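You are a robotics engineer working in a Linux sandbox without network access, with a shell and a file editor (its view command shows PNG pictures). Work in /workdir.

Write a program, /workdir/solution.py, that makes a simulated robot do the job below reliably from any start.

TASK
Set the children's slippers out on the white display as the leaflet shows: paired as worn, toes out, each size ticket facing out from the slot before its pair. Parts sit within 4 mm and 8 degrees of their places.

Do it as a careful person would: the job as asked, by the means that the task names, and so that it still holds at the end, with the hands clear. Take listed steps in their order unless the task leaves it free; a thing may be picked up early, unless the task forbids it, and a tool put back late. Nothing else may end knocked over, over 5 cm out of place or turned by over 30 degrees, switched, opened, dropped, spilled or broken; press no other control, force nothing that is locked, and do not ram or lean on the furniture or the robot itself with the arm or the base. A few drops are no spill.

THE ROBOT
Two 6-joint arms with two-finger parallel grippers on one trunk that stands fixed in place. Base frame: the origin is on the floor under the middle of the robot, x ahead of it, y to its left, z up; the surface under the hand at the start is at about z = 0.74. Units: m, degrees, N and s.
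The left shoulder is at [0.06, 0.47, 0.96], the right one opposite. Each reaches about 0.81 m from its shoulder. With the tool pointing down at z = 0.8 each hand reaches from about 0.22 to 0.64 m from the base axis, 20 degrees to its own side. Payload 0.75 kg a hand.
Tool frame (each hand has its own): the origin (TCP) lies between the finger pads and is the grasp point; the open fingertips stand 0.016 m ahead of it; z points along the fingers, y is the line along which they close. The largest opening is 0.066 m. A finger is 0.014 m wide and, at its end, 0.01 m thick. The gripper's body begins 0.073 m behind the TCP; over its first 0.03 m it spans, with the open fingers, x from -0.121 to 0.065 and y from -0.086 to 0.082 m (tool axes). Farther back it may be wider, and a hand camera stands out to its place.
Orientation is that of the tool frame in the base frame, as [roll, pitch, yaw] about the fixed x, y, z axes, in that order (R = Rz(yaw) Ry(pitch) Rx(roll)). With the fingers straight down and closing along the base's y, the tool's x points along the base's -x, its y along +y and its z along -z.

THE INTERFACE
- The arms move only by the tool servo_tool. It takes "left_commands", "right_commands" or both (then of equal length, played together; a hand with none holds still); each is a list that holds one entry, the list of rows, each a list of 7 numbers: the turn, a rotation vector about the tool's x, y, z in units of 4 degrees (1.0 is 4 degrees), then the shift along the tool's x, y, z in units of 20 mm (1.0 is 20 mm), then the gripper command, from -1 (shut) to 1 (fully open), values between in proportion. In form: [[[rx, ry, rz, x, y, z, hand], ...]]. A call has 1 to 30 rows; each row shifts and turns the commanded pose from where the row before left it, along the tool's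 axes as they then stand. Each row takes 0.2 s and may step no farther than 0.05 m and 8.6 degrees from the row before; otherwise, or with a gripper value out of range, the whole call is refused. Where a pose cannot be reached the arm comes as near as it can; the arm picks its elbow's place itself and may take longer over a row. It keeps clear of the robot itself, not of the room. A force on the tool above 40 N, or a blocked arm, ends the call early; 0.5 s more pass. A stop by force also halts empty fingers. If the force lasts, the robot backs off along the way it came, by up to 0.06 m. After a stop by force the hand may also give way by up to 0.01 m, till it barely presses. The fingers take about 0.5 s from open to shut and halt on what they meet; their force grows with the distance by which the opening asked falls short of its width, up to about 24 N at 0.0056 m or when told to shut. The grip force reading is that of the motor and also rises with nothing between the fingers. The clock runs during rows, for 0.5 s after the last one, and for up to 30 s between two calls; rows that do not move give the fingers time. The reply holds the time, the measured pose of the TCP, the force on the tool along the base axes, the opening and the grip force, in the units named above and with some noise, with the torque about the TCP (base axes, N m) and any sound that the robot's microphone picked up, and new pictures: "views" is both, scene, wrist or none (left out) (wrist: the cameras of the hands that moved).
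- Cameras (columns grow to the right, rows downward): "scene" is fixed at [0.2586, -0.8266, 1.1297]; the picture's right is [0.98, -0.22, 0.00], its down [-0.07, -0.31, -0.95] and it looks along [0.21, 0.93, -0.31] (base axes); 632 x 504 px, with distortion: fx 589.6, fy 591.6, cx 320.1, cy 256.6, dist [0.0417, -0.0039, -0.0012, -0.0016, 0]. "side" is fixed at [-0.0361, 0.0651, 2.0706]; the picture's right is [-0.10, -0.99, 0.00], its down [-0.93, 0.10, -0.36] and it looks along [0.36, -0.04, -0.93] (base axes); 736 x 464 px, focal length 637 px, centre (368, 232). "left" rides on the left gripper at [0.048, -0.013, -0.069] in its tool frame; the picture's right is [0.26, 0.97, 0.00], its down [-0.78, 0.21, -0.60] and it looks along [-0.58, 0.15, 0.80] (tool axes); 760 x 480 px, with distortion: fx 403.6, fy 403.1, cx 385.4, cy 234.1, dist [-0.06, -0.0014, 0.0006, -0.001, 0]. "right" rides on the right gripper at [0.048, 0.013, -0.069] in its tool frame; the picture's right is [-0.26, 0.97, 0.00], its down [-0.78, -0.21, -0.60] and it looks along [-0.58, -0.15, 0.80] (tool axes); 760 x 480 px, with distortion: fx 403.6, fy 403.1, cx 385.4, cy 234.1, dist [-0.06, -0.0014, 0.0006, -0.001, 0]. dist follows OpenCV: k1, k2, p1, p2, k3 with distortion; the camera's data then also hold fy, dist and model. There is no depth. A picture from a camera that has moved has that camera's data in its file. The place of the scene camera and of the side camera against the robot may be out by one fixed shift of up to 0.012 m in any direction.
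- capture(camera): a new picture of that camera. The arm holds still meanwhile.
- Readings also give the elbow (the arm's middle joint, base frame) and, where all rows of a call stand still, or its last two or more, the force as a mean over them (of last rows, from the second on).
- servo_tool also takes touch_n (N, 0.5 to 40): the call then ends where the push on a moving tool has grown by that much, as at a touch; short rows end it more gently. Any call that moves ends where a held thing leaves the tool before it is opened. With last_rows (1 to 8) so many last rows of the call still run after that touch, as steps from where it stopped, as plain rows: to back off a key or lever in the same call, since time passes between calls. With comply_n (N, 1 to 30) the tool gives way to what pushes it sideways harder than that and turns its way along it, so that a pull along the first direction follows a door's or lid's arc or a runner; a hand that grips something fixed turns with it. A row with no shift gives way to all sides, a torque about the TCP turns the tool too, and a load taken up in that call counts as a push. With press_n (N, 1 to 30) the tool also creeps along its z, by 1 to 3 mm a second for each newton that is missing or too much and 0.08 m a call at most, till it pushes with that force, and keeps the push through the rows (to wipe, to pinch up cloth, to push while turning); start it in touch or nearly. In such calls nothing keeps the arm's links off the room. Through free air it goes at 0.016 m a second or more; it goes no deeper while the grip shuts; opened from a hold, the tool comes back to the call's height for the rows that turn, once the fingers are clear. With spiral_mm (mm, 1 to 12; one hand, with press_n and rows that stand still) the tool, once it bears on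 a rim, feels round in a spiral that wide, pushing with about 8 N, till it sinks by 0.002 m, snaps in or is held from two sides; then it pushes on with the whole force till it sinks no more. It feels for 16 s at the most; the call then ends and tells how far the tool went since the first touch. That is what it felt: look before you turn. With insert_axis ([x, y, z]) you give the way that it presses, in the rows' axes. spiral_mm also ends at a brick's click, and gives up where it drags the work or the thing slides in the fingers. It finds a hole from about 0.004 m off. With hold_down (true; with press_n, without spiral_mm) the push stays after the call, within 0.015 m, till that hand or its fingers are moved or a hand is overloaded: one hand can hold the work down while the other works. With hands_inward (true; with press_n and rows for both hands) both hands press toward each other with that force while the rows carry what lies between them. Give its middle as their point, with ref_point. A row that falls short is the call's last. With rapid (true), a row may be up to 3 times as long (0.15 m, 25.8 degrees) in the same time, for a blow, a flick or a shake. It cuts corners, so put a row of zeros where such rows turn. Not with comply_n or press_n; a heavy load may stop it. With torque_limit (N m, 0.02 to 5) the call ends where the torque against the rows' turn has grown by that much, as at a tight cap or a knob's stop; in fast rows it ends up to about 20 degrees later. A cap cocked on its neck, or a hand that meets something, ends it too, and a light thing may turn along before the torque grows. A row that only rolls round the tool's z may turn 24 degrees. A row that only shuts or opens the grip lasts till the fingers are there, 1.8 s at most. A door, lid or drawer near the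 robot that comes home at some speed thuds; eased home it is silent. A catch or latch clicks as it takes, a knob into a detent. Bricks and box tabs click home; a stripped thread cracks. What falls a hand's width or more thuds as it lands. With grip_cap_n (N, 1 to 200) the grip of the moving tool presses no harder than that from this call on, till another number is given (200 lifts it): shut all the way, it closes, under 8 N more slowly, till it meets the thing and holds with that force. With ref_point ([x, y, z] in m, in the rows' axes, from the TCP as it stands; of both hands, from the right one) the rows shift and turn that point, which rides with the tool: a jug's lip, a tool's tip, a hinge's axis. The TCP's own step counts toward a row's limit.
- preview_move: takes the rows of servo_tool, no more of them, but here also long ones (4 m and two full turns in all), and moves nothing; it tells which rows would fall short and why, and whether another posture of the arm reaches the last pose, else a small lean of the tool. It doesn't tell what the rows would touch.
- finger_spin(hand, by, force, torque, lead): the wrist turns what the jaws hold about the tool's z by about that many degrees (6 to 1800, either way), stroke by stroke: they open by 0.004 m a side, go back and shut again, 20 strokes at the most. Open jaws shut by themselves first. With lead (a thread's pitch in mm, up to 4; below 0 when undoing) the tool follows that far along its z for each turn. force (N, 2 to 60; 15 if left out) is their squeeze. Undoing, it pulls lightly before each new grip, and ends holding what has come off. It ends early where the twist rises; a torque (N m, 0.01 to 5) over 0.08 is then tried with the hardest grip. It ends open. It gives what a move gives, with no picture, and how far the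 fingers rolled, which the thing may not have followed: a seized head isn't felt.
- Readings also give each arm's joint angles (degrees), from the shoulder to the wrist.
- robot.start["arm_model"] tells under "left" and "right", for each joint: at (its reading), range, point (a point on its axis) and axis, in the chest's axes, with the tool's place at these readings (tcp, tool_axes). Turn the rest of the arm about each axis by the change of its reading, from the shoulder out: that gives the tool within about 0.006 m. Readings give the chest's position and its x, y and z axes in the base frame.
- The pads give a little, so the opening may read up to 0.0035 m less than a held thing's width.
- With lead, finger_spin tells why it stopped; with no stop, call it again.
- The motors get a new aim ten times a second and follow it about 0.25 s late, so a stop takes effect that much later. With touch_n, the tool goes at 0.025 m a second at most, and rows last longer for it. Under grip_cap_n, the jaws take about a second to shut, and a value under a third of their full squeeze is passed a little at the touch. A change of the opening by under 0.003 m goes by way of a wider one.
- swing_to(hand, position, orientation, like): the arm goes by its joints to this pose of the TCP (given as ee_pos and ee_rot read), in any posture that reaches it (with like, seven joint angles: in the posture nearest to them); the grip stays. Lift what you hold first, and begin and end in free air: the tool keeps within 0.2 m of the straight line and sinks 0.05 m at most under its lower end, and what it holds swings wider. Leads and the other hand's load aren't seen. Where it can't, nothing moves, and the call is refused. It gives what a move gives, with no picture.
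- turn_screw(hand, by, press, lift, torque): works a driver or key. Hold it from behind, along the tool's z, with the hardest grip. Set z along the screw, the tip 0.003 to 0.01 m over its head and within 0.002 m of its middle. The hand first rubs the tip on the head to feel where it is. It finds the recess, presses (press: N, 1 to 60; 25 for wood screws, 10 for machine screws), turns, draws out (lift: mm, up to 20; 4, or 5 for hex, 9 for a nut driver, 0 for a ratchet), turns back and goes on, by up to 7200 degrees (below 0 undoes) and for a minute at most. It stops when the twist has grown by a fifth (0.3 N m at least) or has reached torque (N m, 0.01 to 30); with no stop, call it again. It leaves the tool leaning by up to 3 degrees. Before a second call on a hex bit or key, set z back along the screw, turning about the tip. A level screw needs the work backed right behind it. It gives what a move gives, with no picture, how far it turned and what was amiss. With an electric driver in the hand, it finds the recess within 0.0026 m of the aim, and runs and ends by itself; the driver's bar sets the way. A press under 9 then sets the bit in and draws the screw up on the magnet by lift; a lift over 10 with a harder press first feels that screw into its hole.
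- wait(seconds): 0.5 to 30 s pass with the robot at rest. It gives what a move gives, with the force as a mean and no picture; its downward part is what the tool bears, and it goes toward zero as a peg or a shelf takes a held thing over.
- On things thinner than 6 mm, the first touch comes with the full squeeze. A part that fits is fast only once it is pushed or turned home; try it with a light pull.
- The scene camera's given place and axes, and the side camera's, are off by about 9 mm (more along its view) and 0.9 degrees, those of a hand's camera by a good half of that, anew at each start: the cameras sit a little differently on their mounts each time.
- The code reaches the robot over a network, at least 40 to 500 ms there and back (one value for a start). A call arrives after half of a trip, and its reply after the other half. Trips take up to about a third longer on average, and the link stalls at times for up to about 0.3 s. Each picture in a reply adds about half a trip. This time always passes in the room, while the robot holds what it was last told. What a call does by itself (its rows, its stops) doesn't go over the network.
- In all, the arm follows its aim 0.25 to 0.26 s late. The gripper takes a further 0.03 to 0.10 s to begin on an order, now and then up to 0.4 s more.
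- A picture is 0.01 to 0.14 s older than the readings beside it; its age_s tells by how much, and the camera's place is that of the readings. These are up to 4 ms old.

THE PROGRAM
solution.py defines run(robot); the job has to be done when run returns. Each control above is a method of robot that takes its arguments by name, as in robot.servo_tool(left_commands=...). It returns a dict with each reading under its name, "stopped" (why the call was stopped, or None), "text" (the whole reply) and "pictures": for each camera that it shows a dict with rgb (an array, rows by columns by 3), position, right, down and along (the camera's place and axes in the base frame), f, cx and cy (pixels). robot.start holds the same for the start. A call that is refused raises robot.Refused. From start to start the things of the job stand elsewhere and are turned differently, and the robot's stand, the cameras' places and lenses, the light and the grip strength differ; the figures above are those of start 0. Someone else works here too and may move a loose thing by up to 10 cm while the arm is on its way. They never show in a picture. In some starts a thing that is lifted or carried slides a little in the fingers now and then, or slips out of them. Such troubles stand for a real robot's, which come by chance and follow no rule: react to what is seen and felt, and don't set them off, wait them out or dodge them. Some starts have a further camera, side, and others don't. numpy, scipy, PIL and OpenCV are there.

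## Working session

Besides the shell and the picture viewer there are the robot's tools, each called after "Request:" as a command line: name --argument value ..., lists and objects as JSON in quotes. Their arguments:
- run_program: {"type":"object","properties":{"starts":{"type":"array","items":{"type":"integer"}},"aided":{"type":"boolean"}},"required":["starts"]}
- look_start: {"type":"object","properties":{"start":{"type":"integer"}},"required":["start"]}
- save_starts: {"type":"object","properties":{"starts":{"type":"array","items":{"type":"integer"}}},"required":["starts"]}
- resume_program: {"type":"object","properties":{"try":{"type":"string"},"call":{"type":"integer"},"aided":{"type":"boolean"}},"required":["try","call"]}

Start 0 reads:
time_s: 0.0
left_ee_pos: [0.3315, 0.1196, 1.0539]
left_ee_rot: [179.3, -0.7, 179.8]
left_ft_force: [0.0, -1.3, 0.2]
left_moment: [0.02, 0.03, 0.01]
left_grip_width: 0.066
left_grasp_force: 0.0
left_joint angles: [52.2, 17.7, 0.0, 67.4, 0.1, 95.9, 51.9]
left_elbow: [0.1498, 0.3516, 1.2276]
right_ee_pos: [0.3354, -0.1075, 1.0058]
right_ee_rot: [-179.3, -0.5, -179.8]
right_ft_force: [0.0, -0.1, 0.4]
right_moment: [0.0, -0.03, 0.02]
right_grip_width: 0.0658
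right_grasp_force: 0.0
right_joint angles: [52.8, 19.9, 0.0, 73.1, 0.0, 87.8, 52.6]
right_elbow: [0.1579, -0.3436, 1.2214]
chest position: [-0.0, 0.0001, 0.9601]
chest axes: [[1.0, 0.0004, 0.0], [-0.0004, 1.0, 0.0], [0.0, 0.0, 1.0]]
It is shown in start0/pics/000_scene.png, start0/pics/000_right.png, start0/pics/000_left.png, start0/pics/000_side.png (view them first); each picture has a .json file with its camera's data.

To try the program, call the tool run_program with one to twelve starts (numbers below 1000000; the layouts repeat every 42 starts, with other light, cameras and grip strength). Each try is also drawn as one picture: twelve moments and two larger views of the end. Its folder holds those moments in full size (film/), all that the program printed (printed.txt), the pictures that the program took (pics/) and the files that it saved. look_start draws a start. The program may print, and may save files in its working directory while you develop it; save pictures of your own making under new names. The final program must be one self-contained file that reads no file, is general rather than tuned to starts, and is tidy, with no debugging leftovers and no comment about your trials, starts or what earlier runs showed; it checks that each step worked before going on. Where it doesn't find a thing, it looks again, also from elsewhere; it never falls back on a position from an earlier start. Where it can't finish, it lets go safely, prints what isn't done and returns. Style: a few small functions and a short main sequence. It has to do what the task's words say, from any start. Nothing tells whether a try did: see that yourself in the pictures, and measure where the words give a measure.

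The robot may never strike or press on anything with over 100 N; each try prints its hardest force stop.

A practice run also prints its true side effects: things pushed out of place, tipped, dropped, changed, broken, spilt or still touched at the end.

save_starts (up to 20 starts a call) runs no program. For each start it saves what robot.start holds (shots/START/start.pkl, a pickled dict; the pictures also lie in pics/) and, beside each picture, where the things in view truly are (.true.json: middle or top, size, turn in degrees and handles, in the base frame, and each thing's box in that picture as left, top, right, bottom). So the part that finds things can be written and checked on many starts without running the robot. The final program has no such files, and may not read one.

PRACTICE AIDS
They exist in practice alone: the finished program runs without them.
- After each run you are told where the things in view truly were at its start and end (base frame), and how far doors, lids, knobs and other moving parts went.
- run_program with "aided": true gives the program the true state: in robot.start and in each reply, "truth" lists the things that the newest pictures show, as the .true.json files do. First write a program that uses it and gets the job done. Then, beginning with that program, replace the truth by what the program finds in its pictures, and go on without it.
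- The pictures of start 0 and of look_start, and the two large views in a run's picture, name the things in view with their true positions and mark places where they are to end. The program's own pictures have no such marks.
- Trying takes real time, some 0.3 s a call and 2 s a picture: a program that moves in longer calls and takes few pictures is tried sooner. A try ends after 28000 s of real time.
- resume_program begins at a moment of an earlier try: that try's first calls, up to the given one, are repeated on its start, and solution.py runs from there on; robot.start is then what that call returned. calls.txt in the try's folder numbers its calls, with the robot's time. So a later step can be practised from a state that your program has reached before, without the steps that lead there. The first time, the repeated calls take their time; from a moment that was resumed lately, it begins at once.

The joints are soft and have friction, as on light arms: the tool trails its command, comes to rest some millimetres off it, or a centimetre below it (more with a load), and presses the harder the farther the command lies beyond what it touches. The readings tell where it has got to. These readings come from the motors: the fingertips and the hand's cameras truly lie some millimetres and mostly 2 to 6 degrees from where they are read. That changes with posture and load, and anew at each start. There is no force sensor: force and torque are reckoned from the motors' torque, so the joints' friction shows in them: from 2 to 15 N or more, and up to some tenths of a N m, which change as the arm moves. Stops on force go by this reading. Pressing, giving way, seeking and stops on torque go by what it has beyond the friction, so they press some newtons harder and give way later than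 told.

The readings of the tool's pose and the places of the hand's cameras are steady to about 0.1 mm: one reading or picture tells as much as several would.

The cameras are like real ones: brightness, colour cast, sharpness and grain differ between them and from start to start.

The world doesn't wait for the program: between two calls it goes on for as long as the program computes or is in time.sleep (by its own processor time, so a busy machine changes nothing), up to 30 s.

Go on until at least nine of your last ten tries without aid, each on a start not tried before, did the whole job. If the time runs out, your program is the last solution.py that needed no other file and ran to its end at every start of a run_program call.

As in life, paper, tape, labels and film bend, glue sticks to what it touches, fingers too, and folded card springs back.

```bash
cd /workdir; ls -laR . | head -50; cat start0/pics/*.json; nproc; free -g; python3 -V; pip list 2>/dev/null
```

```text
.:
total 16
drwxr-xr-x  4 agent agent 4096 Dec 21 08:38 .
drwxr-xr-x 22 root  root  4096 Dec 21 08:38 ..
drwxr-xr-x  2 agent agent 4096 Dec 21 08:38 pics
drwxr-xr-x  3 agent agent 4096 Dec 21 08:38 start0

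./pics:
total 8
drwxr-xr-x 2 agent agent 4096 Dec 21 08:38 .
drwxr-xr-x 4 agent agent 4096 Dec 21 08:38 ..

./start0:
total 12
drwxr-xr-x 3 agent agent 4096 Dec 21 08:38 .
drwxr-xr-x 4 agent agent 4096 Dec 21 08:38 ..
drwxr-xr-x 2 agent agent 4096 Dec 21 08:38 pics

./start0/pics:
total 1784
drwxr-xr-x 2 agent agent   4096 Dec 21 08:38 .
drwxr-xr-x 3 agent agent   4096 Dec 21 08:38 ..
-rw-r--r-- 1 agent agent    271 Jan  1  1970 000_left.json
-rw-r--r-- 1 agent agent 434351 Jan  1  1970 000_left.png
-rw-r--r-- 1 agent agent    277 Jan  1  1970 000_right.json
-rw-r--r-- 1 agent agent 445348 Jan  1  1970 000_right.png
-rw-r--r-- 1 agent agent    277 Jan  1  1970 000_scene.json
-rw-r--r-- 1 agent agent 436499 Jan  1  1970 000_scene.png
-rw-r--r-- 1 agent agent    200 Jan  1  1970 000_side.json
-rw-r--r-- 1 agent agent 479066 Jan  1  1970 000_side.png
{"position": [0.2851, 0.1062, 1.123], "right": [-0.2518, 0.9677, 0.0143], "down": [0.783, 0.1949, 0.5908], "along": [0.5688, 0.16, -0.8067], "f": 403.6, "cx": 385.4, "cy": 234.1, "fy": 403.1, "dist": [-0.06, -0.0014, 0.0006, -0.001, 0], "model": "radial", "age_s": 0.026}{"position": [0.2883, -0.0942, 1.077], "right": [0.2528, 0.9674, -0.0131], "down": [0.7804, -0.1959, 0.5939], "along": [0.5719, -0.1604, -0.8045], "f": 403.6, "cx": 385.4, "cy": 234.1, "fy": 403.1, "dist": [-0.06, -0.0014, 0.0006, -0.001, 0], "model": "radial", "age_s": 0.032}{"position": [0.2586, -0.8266, 1.1297], "right": [0.9761, -0.2174, 0.0], "down": [-0.0682, -0.306, -0.9496], "along": [0.2065, 0.9269, -0.3135], "f": 589.6, "cx": 320.1, "cy": 256.6, "fy": 591.6, "dist": [0.0417, -0.0039, -0.0012, -0.0016, 0], "model": "radial", "age_s": 0.03}{"position": [-0.0361, 0.0651, 2.0706], "right": [-0.1023, -0.9948, 0.0], "down": [-0.9266, 0.0953, -0.3638], "along":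 [0.3619, -0.0372, -0.9315], "f": 637.4, "cx": 368.0, "cy": 232.0, "age_s": 0.048}2
               total        used        free      shared  buff/cache   available
Mem:               3           0           3           0           0           3
Swap:              0           0           0
Python 3.13.15
```

View /workdir/start0/pics/000_scene.png

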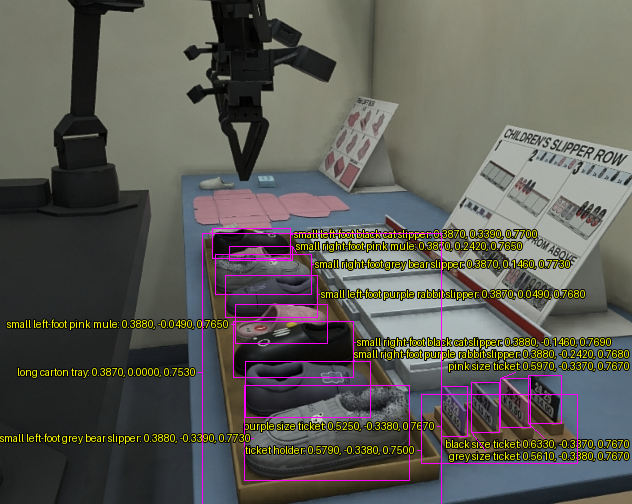

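View /workdir/start0/pics/000_right.png

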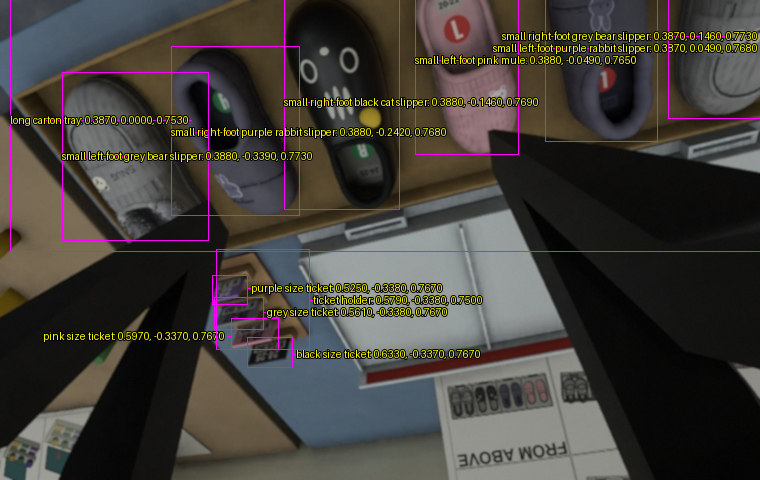

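View /workdir/start0/pics/000_left.png

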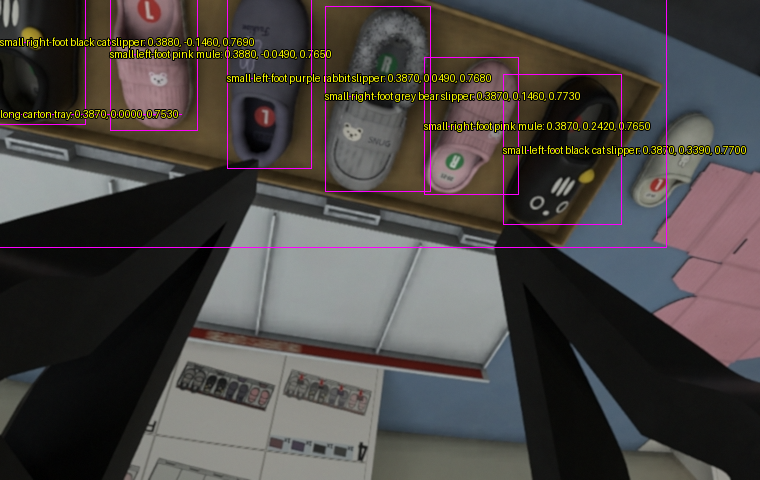

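View /workdir/start0/pics/000_side.png

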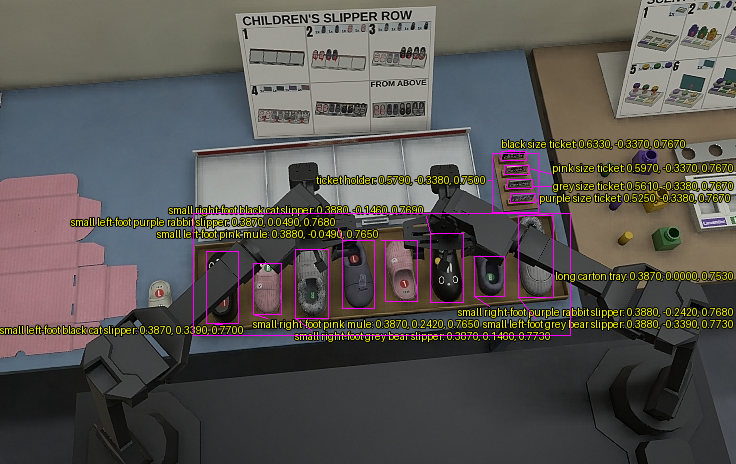

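Request:
save_starts --starts '[0,1,2,3,4,5,6,7,8,9,10,11,12,13,14,15,16,17,18,19]'

```text
shots/0: start.pkl, pics/000_scene.true.json, pics/000_right.true.json, pics/000_left.true.json, pics/000_side.true.json
shots/1: start.pkl, pics/000_scene.true.json, pics/000_right.true.json, pics/000_left.true.json, pics/000_side.true.json
shots/2: start.pkl, pics/000_scene.true.json, pics/000_right.true.json, pics/000_left.true.json, pics/000_side.true.json
shots/3: start.pkl, pics/000_scene.true.json, pics/000_right.true.json, pics/000_left.true.json, pics/000_side.true.json
shots/4: start.pkl, pics/000_scene.true.json, pics/000_right.true.json, pics/000_left.true.json, pics/000_side.true.json
shots/5: start.pkl, pics/000_scene.true.json, pics/000_right.true.json, pics/000_left.true.json, pics/000_side.true.json
shots/6: start.pkl, pics/000_scene.true.json, pics/000_right.true.json, pics/000_left.true.json, pics/000_side.true.json
shots/7: start.pkl, pics/000_scene.true.json, pics/000_right.true.json, pics/000_left.true.json, pics/000_side.true.json
shots/8: start.pkl, pics/000_scene.true.json, pics/000_right.true.json, pics/000_left.true.json, pics/000_side.true.json
shots/9: start.pkl, pics/000_scene.true.json, pics/000_right.true.json, pics/000_left.true.json, pics/000_side.true.json
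shots/10: start.pkl, pics/000_scene.true.json, pics/000_right.true.json, pics/000_left.true.json, pics/000_side.true.json
shots/11: start.pkl, pics/000_scene.true.json, pics/000_right.true.json, pics/000_left.true.json, pics/000_side.true.json
shots/12: start.pkl, pics/000_scene.true.json, pics/000_right.true.json, pics/000_left.true.json, pics/000_side.true.json
shots/13: start.pkl, pics/000_scene.true.json, pics/000_right.true.json, pics/000_left.true.json, pics/000_side.true.json
shots/14: start.pkl, pics/000_scene.true.json, pics/000_right.true.json, pics/000_left.true.json, pics/000_side.true.json
shots/15: start.pkl, pics/000_scene.true.json, pics/000_right.true.json, pics/000_left.true.json, pics/000_side.true.json
shots/16: start.pkl, pics/000_scene.true.json, pics/000_right.true.json, pics/000_left.true.json, pics/000_side.true.json
shots/17: start.pkl, pics/000_scene.true.json, pics/000_right.true.json, pics/000_left.true.json, pics/000_side.true.json
shots/18: start.pkl, pics/000_scene.true.json, pics/000_right.true.json, pics/000_left.true.json, pics/000_side.true.json
shots/19: start.pkl, pics/000_scene.true.json, pics/000_right.true.json, pics/000_left.true.json, pics/000_side.true.json
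```

Request:
save_starts --starts '[20,21,22,23,24,25,26,27,28,29,30,31,32,33,34,35,36,37,38,39]'

```text
shots/20: start.pkl, pics/000_scene.true.json, pics/000_right.true.json, pics/000_left.true.json, pics/000_side.true.json
shots/21: start.pkl, pics/000_scene.true.json, pics/000_right.true.json, pics/000_left.true.json, pics/000_side.true.json
shots/22: start.pkl, pics/000_scene.true.json, pics/000_right.true.json, pics/000_left.true.json, pics/000_side.true.json
shots/23: start.pkl, pics/000_scene.true.json, pics/000_right.true.json, pics/000_left.true.json, pics/000_side.true.json
shots/24: start.pkl, pics/000_scene.true.json, pics/000_right.true.json, pics/000_left.true.json, pics/000_side.true.json
shots/25: start.pkl, pics/000_scene.true.json, pics/000_right.true.json, pics/000_left.true.json, pics/000_side.true.json
shots/26: start.pkl, pics/000_scene.true.json, pics/000_right.true.json, pics/000_left.true.json, pics/000_side.true.json
shots/27: start.pkl, pics/000_scene.true.json, pics/000_right.true.json, pics/000_left.true.json, pics/000_side.true.json
shots/28: start.pkl, pics/000_scene.true.json, pics/000_right.true.json, pics/000_left.true.json, pics/000_side.true.json
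shots/29: start.pkl, pics/000_scene.true.json, pics/000_right.true.json, pics/000_left.true.json, pics/000_side.true.json
shots/30: start.pkl, pics/000_scene.true.json, pics/000_right.true.json, pics/000_left.true.json, pics/000_side.true.json
shots/31: start.pkl, pics/000_scene.true.json, pics/000_right.true.json, pics/000_left.true.json, pics/000_side.true.json
shots/32: start.pkl, pics/000_scene.true.json, pics/000_right.true.json, pics/000_left.true.json, pics/000_side.true.json
shots/33: start.pkl, pics/000_scene.true.json, pics/000_right.true.json, pics/000_left.true.json, pics/000_side.true.json
shots/34: start.pkl, pics/000_scene.true.json, pics/000_right.true.json, pics/000_left.true.json, pics/000_side.true.json
shots/35: start.pkl, pics/000_scene.true.json, pics/000_right.true.json, pics/000_left.true.json, pics/000_side.true.json
shots/36: start.pkl, pics/000_scene.true.json, pics/000_right.true.json, pics/000_left.true.json, pics/000_side.true.json
shots/37: start.pkl, pics/000_scene.true.json, pics/000_right.true.json, pics/000_left.true.json, pics/000_side.true.json
shots/38: start.pkl, pics/000_scene.true.json, pics/000_right.true.json, pics/000_left.true.json, pics/000_side.true.json
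shots/39: start.pkl, pics/000_scene.true.json, pics/000_right.true.json, pics/000_left.true.json, pics/000_side.true.json
```

Request:
save_starts --starts '[40,41,42,43,44,45]'

```text
shots/40: start.pkl, pics/000_scene.true.json, pics/000_right.true.json, pics/000_left.true.json, pics/000_side.true.json
shots/41: start.pkl, pics/000_scene.true.json, pics/000_right.true.json, pics/000_left.true.json, pics/000_side.true.json
shots/42: start.pkl, pics/000_scene.true.json, pics/000_right.true.json, pics/000_left.true.json, pics/000_side.true.json
shots/43: start.pkl, pics/000_scene.true.json, pics/000_right.true.json, pics/000_left.true.json, pics/000_side.true.json
shots/44: start.pkl, pics/000_scene.true.json, pics/000_right.true.json, pics/000_left.true.json, pics/000_side.true.json
shots/45: start.pkl, pics/000_scene.true.json, pics/000_right.true.json, pics/000_left.true.json, pics/000_side.true.json
```

```bash
cd /workdir; mkdir -p v tools; cat > tools/mont.py <<'E'
import sys,cv2,numpy as np
def mont(ims,cols,w=None):
    H=max(i.shape[0] for i in ims);W=max(i.shape[1] for i in ims)
    rows=(len(ims)+cols-1)//cols
    o=np.zeros((rows*H,cols*W,3),np.uint8)
    for k,i in enumerate(ims):
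        if i.ndim==2: i=np.dstack([i]*3)
        o[k//cols*H:k//cols*H+i.shape[0],k%cols*W:k%cols*W+i.shape[1]]=i
    if w: o=cv2.resize(o,(w,int(o.shape[0]*w/o.shape[1])),interpolation=cv2.INTER_AREA)
    return o
if __name__=='__main__':
    out=sys.argv[1];cols=int(sys.argv[2])
    cv2.imwrite(out,mont([cv2.imread(f) for f in sys.argv[3:]],cols))
E
python3 tools/mont.py v/side.png 2 shots/{0,1,2,3,4,5}/pics/000_side.png; python3 tools/mont.py v/scene.png 3 shots/{0,1,2,3,4,5}/pics/000_scene.png
```

```text
(no output)
```

View /workdir/v/side.png

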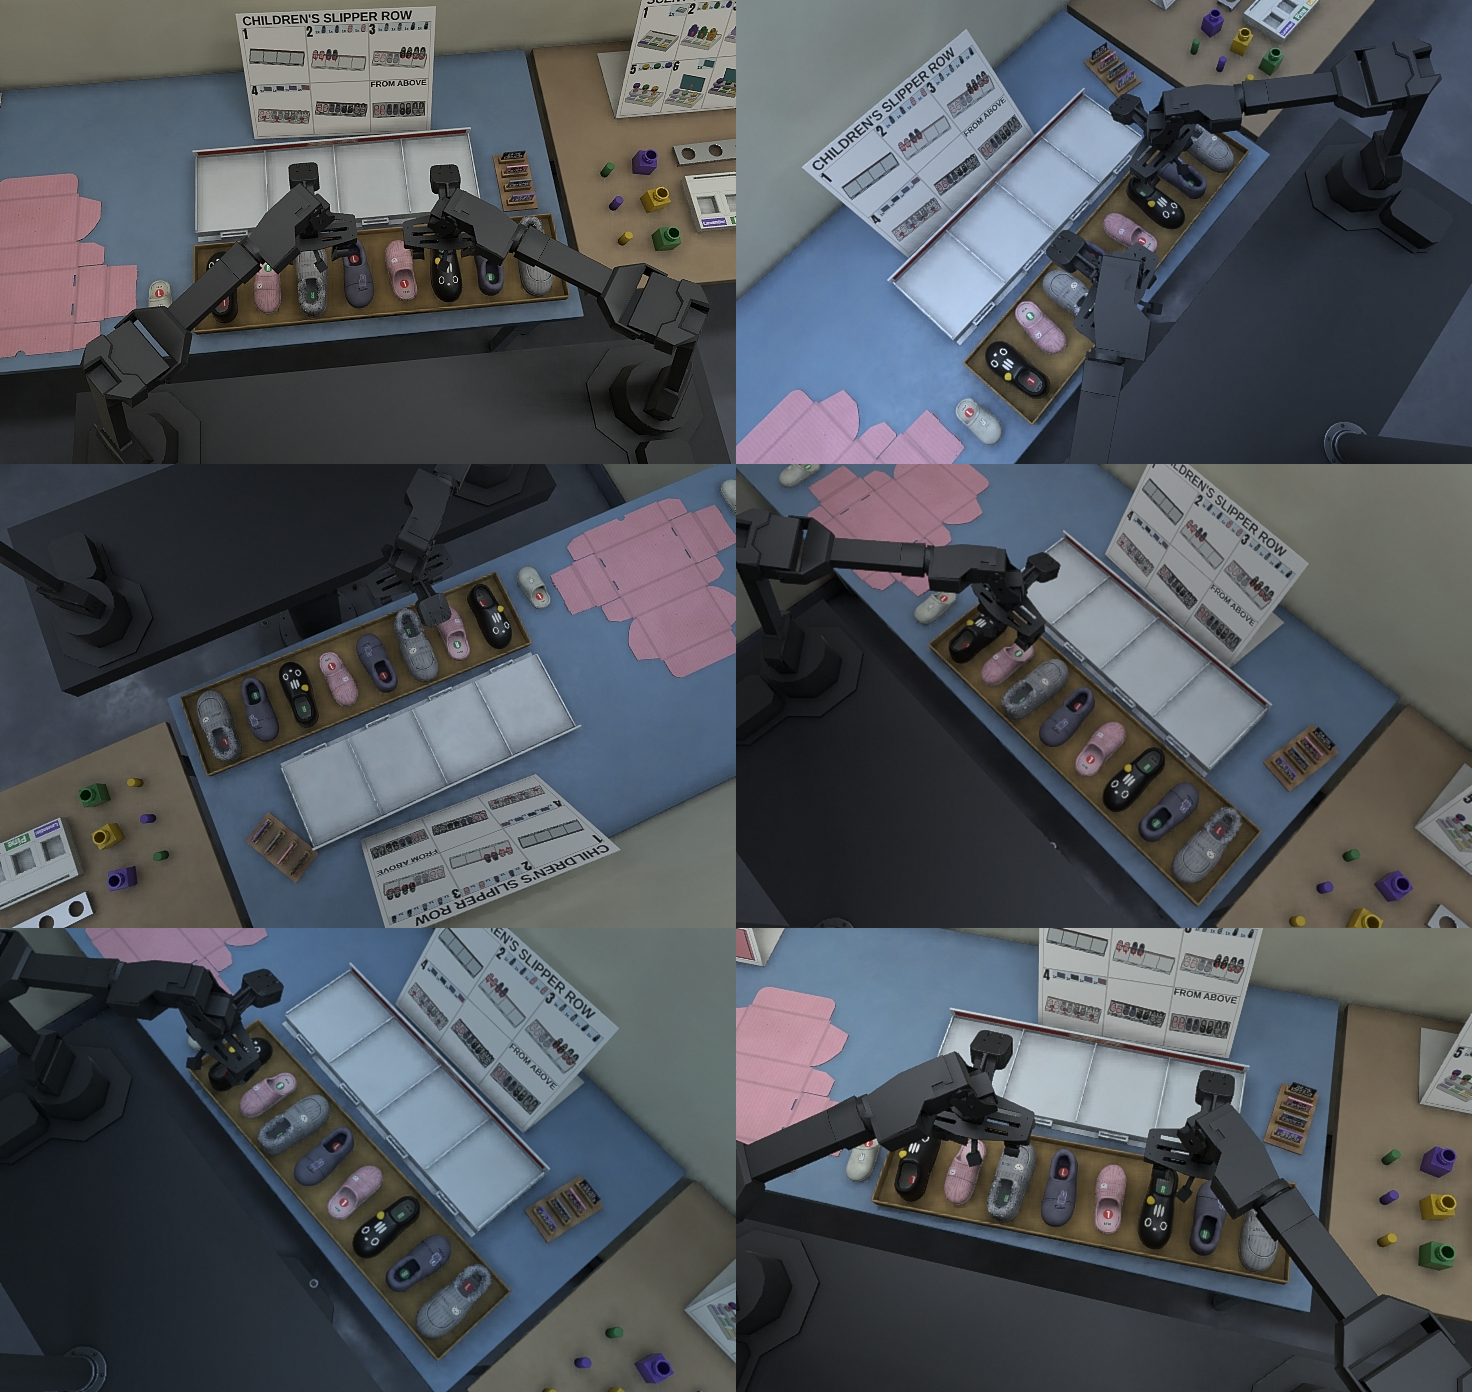

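View /workdir/v/scene.png

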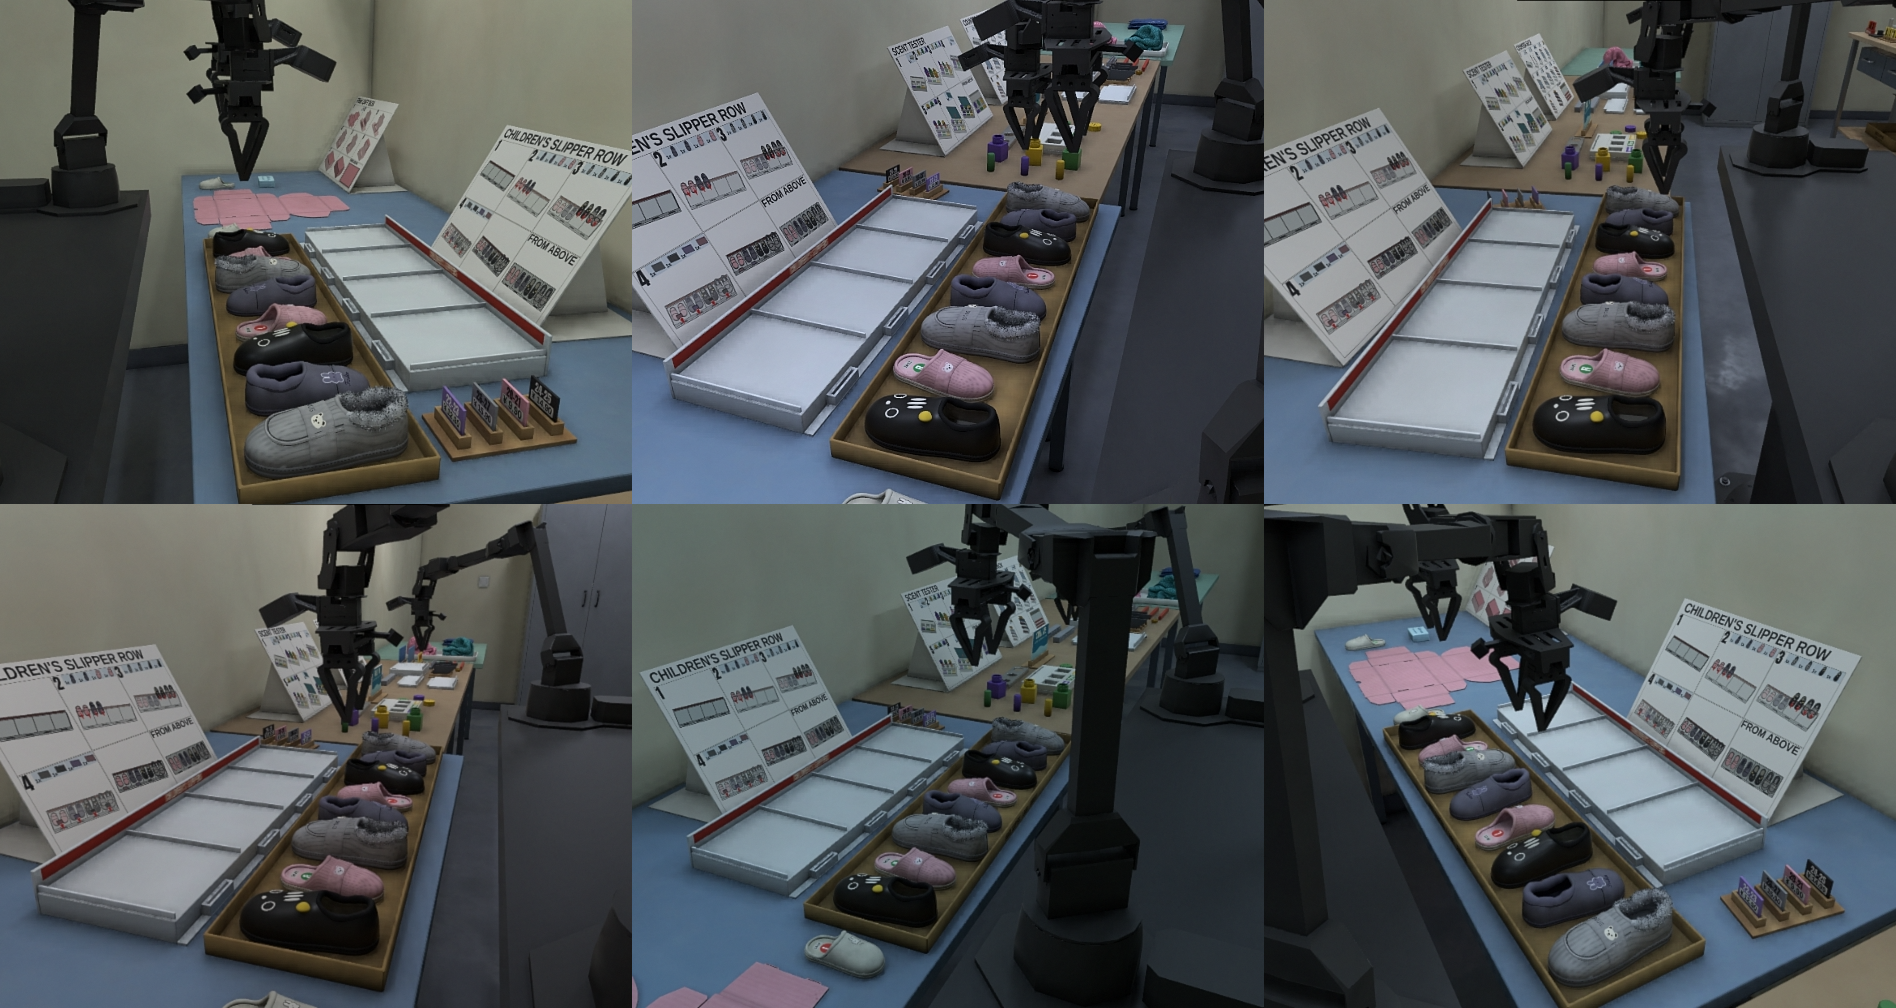

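```bash
cd /workdir; cat > tools/tr.py <<'E'
import json,glob,pickle,numpy as np
def truth(s):
    T={}
    for f in glob.glob(f'/workdir/shots/{s}/pics/*.true.json'):
        for t in json.load(open(f))['things']: T[t['name']]=t
    return T
def start(s): return pickle.load(open(f'/workdir/shots/{s}/start.pkl','rb'))
E
python3 - <<'E'
import sys;sys.path.insert(0,'tools')
from tr import *
names=set()
for s in range(46):
    T=truth(s);names|=set(T)
    d=start(s)
    def f(n):
        t=T.get(n)
        return '%.3f %.3f %.3f %4.0f'%(*t['centre'],t['yaw']) if t else '-'
    sl=sorted([t for t in T.values() if 'foot' in t['name']],key=lambda t:-t['centre'][1])
    tk=sorted([t for t in T.values() if 'size ticket' in t['name']],key=lambda t:t['centre'][0])
    print(s,'tray',f('long carton tray'),'| hold',f('ticket holder'),'|',' '.join(t['name'].split()[1][0]+t['name'].split()[2][:2]+'%+d'%t['yaw'] for t in sl),'|',' '.join(t['name'][:2] for t in tk),'side' in d['pictures'])
print(names)
for s in range(0,46,2):
    d=start(s);print(s,d['left_ee_pos'],d['left_ee_rot'],d['right_ee_pos'],d['right_ee_rot'],d['chest position'],[ (c,p['rgb'].shape[:2],p['f']) for c,p in d['pictures'].items()])
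E
```

```text
0 tray 0.387 0.000 0.753  -90 | hold 0.579 -0.338 0.750  -90 | lbl+94 rpi-95 rgr+88 lpu-86 lpi+96 rbl-93 rpu+85 lgr-88 | pu gr pi bl True
1 tray 0.379 -0.037 0.753  -88 | hold - | lbl+96 rpi-97 rgr+90 lpu-84 lpi+98 rbl-91 rpu+87 lgr-86 | pu gr pi bl True
2 tray 0.376 0.002 0.753  -92 | hold - | lbl+92 rpi-97 rgr+86 lpu-88 lpi+94 rbl-95 rpu+83 lgr-90 | pu gr pi bl True
3 tray 0.387 -0.001 0.753  -89 | hold - | lbl+95 rpi-94 rgr+89 lpu-85 lpi+97 rbl-92 rpu+86 lgr-87 | pu gr pi bl True
4 tray - | hold - | lbl+96 rpi-93 rgr+90 lpu-84 lpi+98 rbl-91 rpu+87 lgr-86 | pu gr pi bl True
5 tray 0.377 -0.026 0.753  -88 | hold 0.632 -0.403 0.750  -99 | lbl+96 rpi-93 rgr+90 lpu-84 lpi+98 rbl-91 rpu+87 lgr-86 | pu gr pi bl True
6 tray 0.386 -0.075 0.753  -90 | hold - | lbl+94 rpi-95 rgr+88 lpu-86 lpi+96 rbl-93 rpu+85 lgr-88 | pu gr pi bl True
7 tray 0.428 0.060 0.753  -91 | hold 0.627 -0.288 0.750 -101 | lbl+88 rpi-96 rgr+87 lpu-87 lpi+95 rbl-94 rpu+84 lgr-89 | pu gr pi bl True
8 tray 0.375 -0.036 0.753  -91 | hold 0.678 -0.384 0.750  -86 | lbl+93 rpi-96 rgr+87 lpu-87 lpi+95 rbl-94 rpu+84 lgr-89 | pu gr pi bl True
9 tray 0.375 -0.004 0.753  -89 | hold - | lbl+95 rpi-94 rgr+89 lpu-85 lpi+97 rbl-92 rpu+86 lgr-87 | pu gr pi bl True
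10 tray 0.369 0.043 0.753  -90 | hold 0.565 -0.287 0.750  -90 | lbl+94 rpi-95 rgr+88 lpu-86 lpi+96 rbl-93 rpu+85 lgr-88 | pu gr pi bl True
11 tray 0.366 0.023 0.753  -90 | hold 0.609 -0.326 0.750 -103 | lbl+94 rpi-95 rgr+88 lpu-86 lpi+96 rbl-93 rpu+85 lgr-88 | pu gr pi bl True
12 tray 0.392 0.001 0.753  -91 | hold - | lbl+93 rpi-96 rgr+87 lpu-87 lpi+95 rbl-94 rpu+84 lgr-89 | pu gr pi bl True
13 tray 0.393 -0.004 0.753  -89 | hold - | lbl+95 rpi-94 rgr+89 lpu-85 lpi+97 rbl-92 rpu+86 lgr-87 | pu gr pi bl True
14 tray 0.389 0.000 0.753  -90 | hold 0.589 -0.364 0.750  -95 | lbl+94 rpi-95 rgr+88 lpu-86 lpi+96 rbl-93 rpu+85 lgr-88 | pu gr pi bl True
15 tray 0.368 -0.096 0.753  -91 | hold - | lbl+93 rpi-96 rgr+87 lpu-87 lpi+95 rbl-94 rpu+84 lgr-89 | pu gr pi bl True
16 tray - | hold - | lbl+92 rpi-97 rgr+86 lpu-88 lpi+94 rbl-95 rpu+83 lgr-90 | pu gr pi bl True
17 tray 0.371 0.004 0.753  -90 | hold - | lbl+94 rpi-95 rgr+88 lpu-86 lpi+96 rbl-93 rpu+85 lgr-88 | pu gr pi bl True
18 tray 0.384 0.001 0.753  -92 | hold - | lbl+83 rpi-97 rgr+86 lpu-88 lpi+94 rbl-95 rpu+83 lgr-90 | pu gr pi bl True
19 tray 0.373 -0.052 0.753  -90 | hold - | lbl+94 rpi-95 rgr+88 lpu-86 lpi+96 rbl-93 rpu+85 lgr-88 | pu gr pi bl True
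20 tray 0.382 0.043 0.753  -89 | hold 0.600 -0.290 0.750  -66 | lbl+95 rpi-94 rgr+89 lpu-85 lpi+97 rbl-92 rpu+86 lgr-87 | pu gr pi bl True
21 tray 0.439 0.064 0.753  -90 | hold - | lbl+94 rpi-95 rgr+88 lpu-86 lpi+96 rbl-93 rpu+85 lgr-88 | pu gr pi bl True
22 tray 0.370 0.016 0.753  -90 | hold - | lbl+94 rpi-95 rgr+88 lpu-86 lpi+96 rbl-93 rpu+85 lgr-88 | pu gr pi bl True
23 tray 0.380 -0.082 0.753  -88 | hold - | lbl+96 rpi-93 rgr+90 lpu-84 lpi+98 rbl-91 rpu+87 lgr-86 | pu gr pi bl True
24 tray - | hold - | lbl+92 rpi-97 rgr+86 lpu-88 lpi+94 rbl-95 rpu+83 lgr-90 | pu gr pi bl True
25 tray 0.377 0.054 0.753  -88 | hold - | lbl+96 rpi-93 rgr+90 lpu-84 lpi+98 rbl-91 rpu+87 lgr-86 | pu gr pi bl True
26 tray 0.386 0.001 0.753  -91 | hold 0.608 -0.309 0.750  -95 | lbl+93 rpi-96 rgr+87 lpu-87 lpi+95 rbl-94 rpu+84 lgr-89 | pu gr pi bl True
27 tray - | hold - | lbl+94 rpi+100 rgr+88 lpu-86 lpi+96 rbl-93 rpu+85 lgr-88 | pu gr pi bl True
28 tray 0.370 0.004 0.753  -90 | hold - | lbl+94 rpi-95 rgr+88 lpu-86 lpi+96 rbl-93 rpu+85 lgr-88 | pu gr pi bl True
29 tray 0.381 -0.035 0.753  -90 | hold 0.634 -0.404 0.750  -87 | lbl+94 rpi-95 rgr+88 lpu-86 lpi+96 rbl-93 rpu+85 lgr-88 | pu gr pi bl True
30 tray 0.375 0.004 0.753  -90 | hold - | lbl+94 rpi-95 rgr+88 lpu-86 lpi+96 rbl-93 rpu+85 lgr-88 | pu gr pi bl True
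31 tray 0.393 -0.050 0.753  -89 | hold - | lbl+95 rpi-94 rgr+89 lpu-85 lpi+97 rbl-92 rpu+86 lgr-87 | pu gr pi bl True
32 tray 0.370 -0.054 0.753  -90 | hold 0.666 -0.388 0.750  -88 | lbl+94 rpi-95 rgr+88 lpu-86 lpi+96 rbl-93 rpu+85 lgr-88 | pu gr pi bl True
33 tray 0.382 0.015 0.753  -90 | hold 0.621 -0.335 0.750  -68 | lbl+94 rpi-95 rgr+88 lpu-86 lpi+96 rbl-93 rpu+85 lgr-88 | pu gr pi bl True
34 tray - | hold - | lbl+93 rpi-96 rgr+87 lpu-87 lpi+95 rbl-94 rpu+84 lgr-89 | pu gr pi bl True
35 tray 0.376 0.019 0.753  -90 | hold 0.616 -0.328 0.750  -93 | lbl+94 rpi-95 rgr+88 lpu-86 lpi+96 rbl-93 rpu+85 lgr-88 | pu gr pi bl True
36 tray - | hold - | lbl+92 rpi-97 rgr+86 lpu-88 lpi+98 rbl-95 rpu+83 lgr-90 | pu gr pi bl True
37 tray 0.383 0.011 0.753  -92 | hold - | lbl+92 rpi-97 rgr+86 lpu-88 lpi+94 rbl-95 rpu+83 lgr-90 | pu gr pi bl True
38 tray 0.389 0.017 0.753  -91 | hold - | lbl+93 rpi-96 rgr+87 lpu-87 lpi+95 rbl-94 rpu+84 lgr-89 | pu gr pi bl True
39 tray 0.371 0.000 0.753  -90 | hold - | lbl+94 rpi-95 rgr+88 lpu-86 lpi+96 rbl-93 rpu+85 lgr-88 | pu gr pi bl True
40 tray 0.387 0.093 0.753  -87 | hold - | lbl+97 rpi-92 rgr+91 lpu-83 lpi+99 rbl-90 rpu+88 lgr-85 | pu gr pi bl True
41 tray 0.370 0.070 0.753  -91 | hold 0.600 -0.314 0.750  -94 | lbl+93 rpi-96 rgr+87 lpu-87 lpi+95 rbl-94 rpu+84 lgr-89 | pu gr pi bl True
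42 tray 0.388 0.000 0.753  -90 | hold 0.579 -0.338 0.750  -90 | lbl+94 rpi-95 rgr+88 lpu-86 lpi+96 rbl-93 rpu+85 lgr-88 | pu gr pi bl True
43 tray 0.379 -0.037 0.753  -88 | hold - | lbl+96 rpi-97 rgr+90 lpu-84 lpi+98 rbl-91 rpu+87 lgr-86 | pu gr pi bl True
44 tray 0.376 0.002 0.753  -92 | hold - | lbl+92 rpi-97 rgr+86 lpu-88 lpi+94 rbl-95 rpu+83 lgr-90 | pu gr pi bl True
45 tray 0.387 -0.001 0.753  -89 | hold - | lbl+95 rpi-94 rgr+89 lpu-85 lpi+97 rbl-92 rpu+86 lgr-87 | pu gr pi bl True
{'small left-foot pink mule', 'yellow scent wick', 'purple size ticket', 'yellow scent jar', 'tester base', 'small left-foot grey bear slipper', 'small right-foot grey bear slipper', 'red-dot baby slipper', 'long carton tray', 'black size ticket', 'small right-foot pink mule', 'pink size ticket', 'small left-foot black cat slipper', 'grey size ticket', 'purple scent jar', 'ticket holder', 'green scent jar', 'small left-foot purple rabbit slipper', 'small right-foot purple rabbit slipper', 'small right-foot black cat slipper', 'pink gift box right inner wall'}
0 [0.3315, 0.1196, 1.0539] [179.3, -0.7, 179.8] [0.3354, -0.1075, 1.0058] [-179.3, -0.5, -179.8] [-0.0, 0.0001, 0.9601] [('scene', (504, 632), 589.6), ('right', (480, 760), 403.6), ('left', (480, 760), 403.6), ('side', (464, 736), 637.4)]
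2 [0.331, 0.1227, 0.9999] [179.3, -0.5, 179.8] [0.3348, -0.7057, 1.0202] [178.9, -1.3, 179.9] [0.0, -0.0, 0.96] [('scene', (504, 632), 516.0), ('right', (480, 760), 403.6), ('left', (480, 760), 403.6), ('side', (464, 736), 513.6)]
4 [0.3009, 0.1863, 1.0934] [179.4, -0.5, 179.9] [0.425, -0.7589, 0.9575] [179.0, -1.5, 179.8] [-0.0002, 0.0003, 0.9599] [('scene', (504, 632), 673.8), ('right', (480, 760), 403.6), ('left', (480, 760), 403.6), ('side', (464, 736), 601.3)]
6 [0.2807, 0.0651, 1.0543] [179.3, -0.5, 179.8] [0.3463, -0.2327, 1.0379] [-179.6, -0.7, -179.9] [-0.0001, 0.0, 0.96] [('scene', (504, 632), 673.8), ('right', (480, 760), 403.6), ('left', (480, 760), 403.6), ('side', (464, 736), 466.7)]
8 [0.3373, 0.1015, 0.9727] [179.4, -0.6, 179.8] [0.3763, -0.1797, 0.9963] [-179.3, -0.7, -179.7] [0.0001, -0.0, 0.96] [('scene', (504, 632), 643.7), ('right', (480, 760), 403.6), ('left', (480, 760), 403.6), ('side', (464, 736), 603.5)]
10 [0.3177, 0.1543, 1.0309] [179.3, -0.5, 179.9] [0.336, -0.1062, 1.0254] [-179.3, -0.4, -179.7] [0.0, 0.0, 0.96] [('scene', (504, 632), 516.7), ('right', (480, 760), 403.6), ('left', (480, 760), 403.6), ('side', (464, 736), 430.9)]
12 [0.324, 0.14, 0.9973] [179.3, -0.5, 179.8] [0.335, -0.7077, 1.0548] [179.0, -1.2, 179.8] [-0.0, -0.0001, 0.9601] [('scene', (504, 632), 518.5), ('right', (480, 760), 403.6), ('left', (480, 760), 403.6), ('side', (464, 736), 637.4)]
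14 [0.3172, 0.1552, 1.0224] [179.3, -0.6, 179.8] [0.3363, -0.1043, 0.9993] [-179.2, -0.6, -179.7] [0.0, -0.0, 0.9599] [('scene', (504, 632), 583.4), ('right', (480, 760), 403.6), ('left', (480, 760), 403.6), ('side', (464, 736), 435.6)]
16 [0.352, 0.2257, 1.0808] [179.5, -0.6, 179.9] [0.3447, -0.693, 0.9939] [179.0, -1.3, 179.9] [0.0001, 0.0, 0.96] [('scene', (504, 632), 566.9), ('right', (480, 760), 403.6), ('left', (480, 760), 403.6), ('side', (464, 736), 582.9)]
18 [0.2676, 0.1099, 1.0793] [179.3, -0.5, 179.7] [0.3353, -0.1086, 1.0378] [-179.2, -0.4, -179.7] [-0.0, -0.0002, 0.9601] [('scene', (504, 632), 612.2), ('right', (480, 760), 403.6), ('left', (480, 760), 403.6), ('side', (464, 736), 482.6)]
20 [0.3748, 0.1825, 1.0153] [179.5, -0.6, 179.9] [0.3406, -0.0897, 1.0184] [-179.3, -0.6, -179.8] [0.0001, 0.0, 0.9601] [('scene', (504, 632), 550.4), ('right', (480, 760), 403.6), ('left', (480, 760), 403.6), ('side', (464, 736), 637.4)]
22 [0.366, 0.2007, 1.0105] [179.4, -0.7, 179.9] [0.3225, -0.1444, 1.0601] [-179.3, -0.5, -179.8] [0.0001, 0.0, 0.9599] [('scene', (504, 632), 673.8), ('right', (480, 760), 403.6), ('left', (480, 760), 403.6), ('side', (464, 736), 486.4)]
24 [0.3553, 0.2195, 1.0427] [179.5, -0.6, 179.9] [0.3438, -0.6936, 0.9897] [178.9, -1.3, 179.9] [0.0002, -0.0, 0.9599] [('scene', (504, 632), 581.2), ('right', (480, 760), 403.6), ('left', (480, 760), 403.6), ('side', (464, 736), 511.7)]
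26 [0.2712, 0.1008, 1.065] [179.3, -0.4, 179.8] [0.3271, -0.1313, 1.0361] [-179.3, -0.6, -179.8] [-0.0002, 0.0, 0.9599] [('scene', (504, 632), 562.5), ('right', (480, 760), 403.6), ('left', (480, 760), 403.6), ('side', (464, 736), 519.9)]
28 [0.3285, 0.1289, 1.0104] [179.3, -0.6, 179.8] [0.3364, -0.7055, 1.0485] [179.0, -1.3, 179.9] [0.0, 0.0, 0.9599] [('scene', (504, 632), 584.0), ('right', (480, 760), 403.6), ('left', (480, 760), 403.6), ('side', (464, 736), 568.2)]
30 [0.3153, 0.1597, 1.0677] [179.3, -0.5, 179.8] [0.3304, -0.1226, 1.0484] [-179.3, -0.6, -179.7] [0.0, -0.0001, 0.9599] [('scene', (504, 632), 548.0), ('right', (480, 760), 403.6), ('left', (480, 760), 403.6), ('side', (464, 736), 637.4)]
32 [0.3436, 0.0797, 1.0298] [179.3, -0.4, 179.8] [0.4179, -0.2234, 0.9959] [-179.4, -0.8, -179.8] [0.0, 0.0002, 0.9598] [('scene', (504, 632), 673.8), ('right', (480, 760), 403.6), ('left', (480, 760), 403.6), ('side', (464, 736), 497.6)]
34 [0.2669, 0.1096, 1.062] [179.3, -0.5, 179.8] [0.3335, -0.7088, 1.0511] [179.0, -1.3, 179.9] [0.0, 0.0001, 0.9599] [('scene', (504, 632), 673.8), ('right', (480, 760), 403.6), ('left', (480, 760), 403.6), ('side', (464, 736), 479.0)]
36 [0.3305, 0.1245, 1.0165] [179.3, -0.4, 179.8] [0.4128, -0.7733, 0.9594] [179.0, -1.5, 179.7] [0.0001, 0.0, 0.96] [('scene', (504, 632), 493.0), ('right', (480, 760), 403.6), ('left', (480, 760), 403.6), ('side', (464, 736), 499.0)]
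38 [0.407, 0.2202, 1.0067] [179.6, -0.8, 179.9] [0.2723, -0.0938, 1.0638] [-179.3, -0.6, -179.7] [-0.0, -0.0, 0.9599] [('scene', (504, 632), 568.8), ('right', (480, 760), 403.6), ('left', (480, 760), 403.6), ('side', (464, 736), 637.4)]
40 [0.407, 0.2956, 1.0062] [179.6, -0.7, 179.9] [0.3783, -0.6434, 1.0267] [179.2, -1.4, 179.9] [-0.0, 0.0, 0.96] [('scene', (504, 632), 673.8), ('right', (480, 760), 403.6), ('left', (480, 760), 403.6), ('side', (464, 736), 637.4)]
42 [0.33, 0.1234, 1.0145] [179.4, -0.6, 179.8] [0.3177, -0.154, 1.0388] [-179.3, -0.5, -179.8] [-0.0, -0.0, 0.9599] [('scene', (504, 632), 576.6), ('right', (480, 760), 403.6), ('left', (480, 760), 403.6), ('side', (464, 736), 480.5)]
44 [0.3684, 0.1963, 1.0135] [179.4, -0.7, 179.9] [0.3351, -0.7058, 1.0337] [178.8, -1.3, 179.9] [-0.0001, -0.0, 0.9599] [('scene', (504, 632), 496.1), ('right', (480, 760), 403.6), ('left', (480, 760), 403.6), ('side', (464, 736), 595.7)]
```

Request:
look_start --start 2

```text
time_s: 0.0
left_ee_pos: [0.331, 0.1227, 0.9999]
left_ee_rot: [179.3, -0.5, 179.8]
left_ft_force: [-0.4, -0.2, 0.4]
left_moment: [0.0, 0.0, 0.0]
left_grip_width: 0.0663
left_grasp_force: 0.1
left_joint angles: [52.0, 17.1, 0.0, 78.6, 0.0, 85.3, 51.8]
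left_elbow: [0.1498, 0.3567, 1.2289]
right_ee_pos: [0.3348, -0.7057, 1.0202]
right_ee_rot: [178.9, -1.3, 179.9]
right_ft_force: [0.3, -0.3, -0.4]
right_moment: [0.06, 0.06, 0.03]
right_grip_width: 0.066
right_grasp_force: 0.0
right_joint angles: [-40.6, 2.1, 0.0, 95.1, 0.0, 84.5, -40.5]
right_elbow: [0.1142, -0.5147, 1.2597]
chest position: [0.0, -0.0, 0.96]
chest axes: [[1.0, 0.0, 0.0], [0.0, 1.0, 0.0], [0.0, 0.0, 1.0]]
pictures: runs/004_start2/pics/000_scene.png, runs/004_start2/pics/000_right.png, runs/004_start2/pics/000_left.png, runs/004_start2/pics/000_side.png
```

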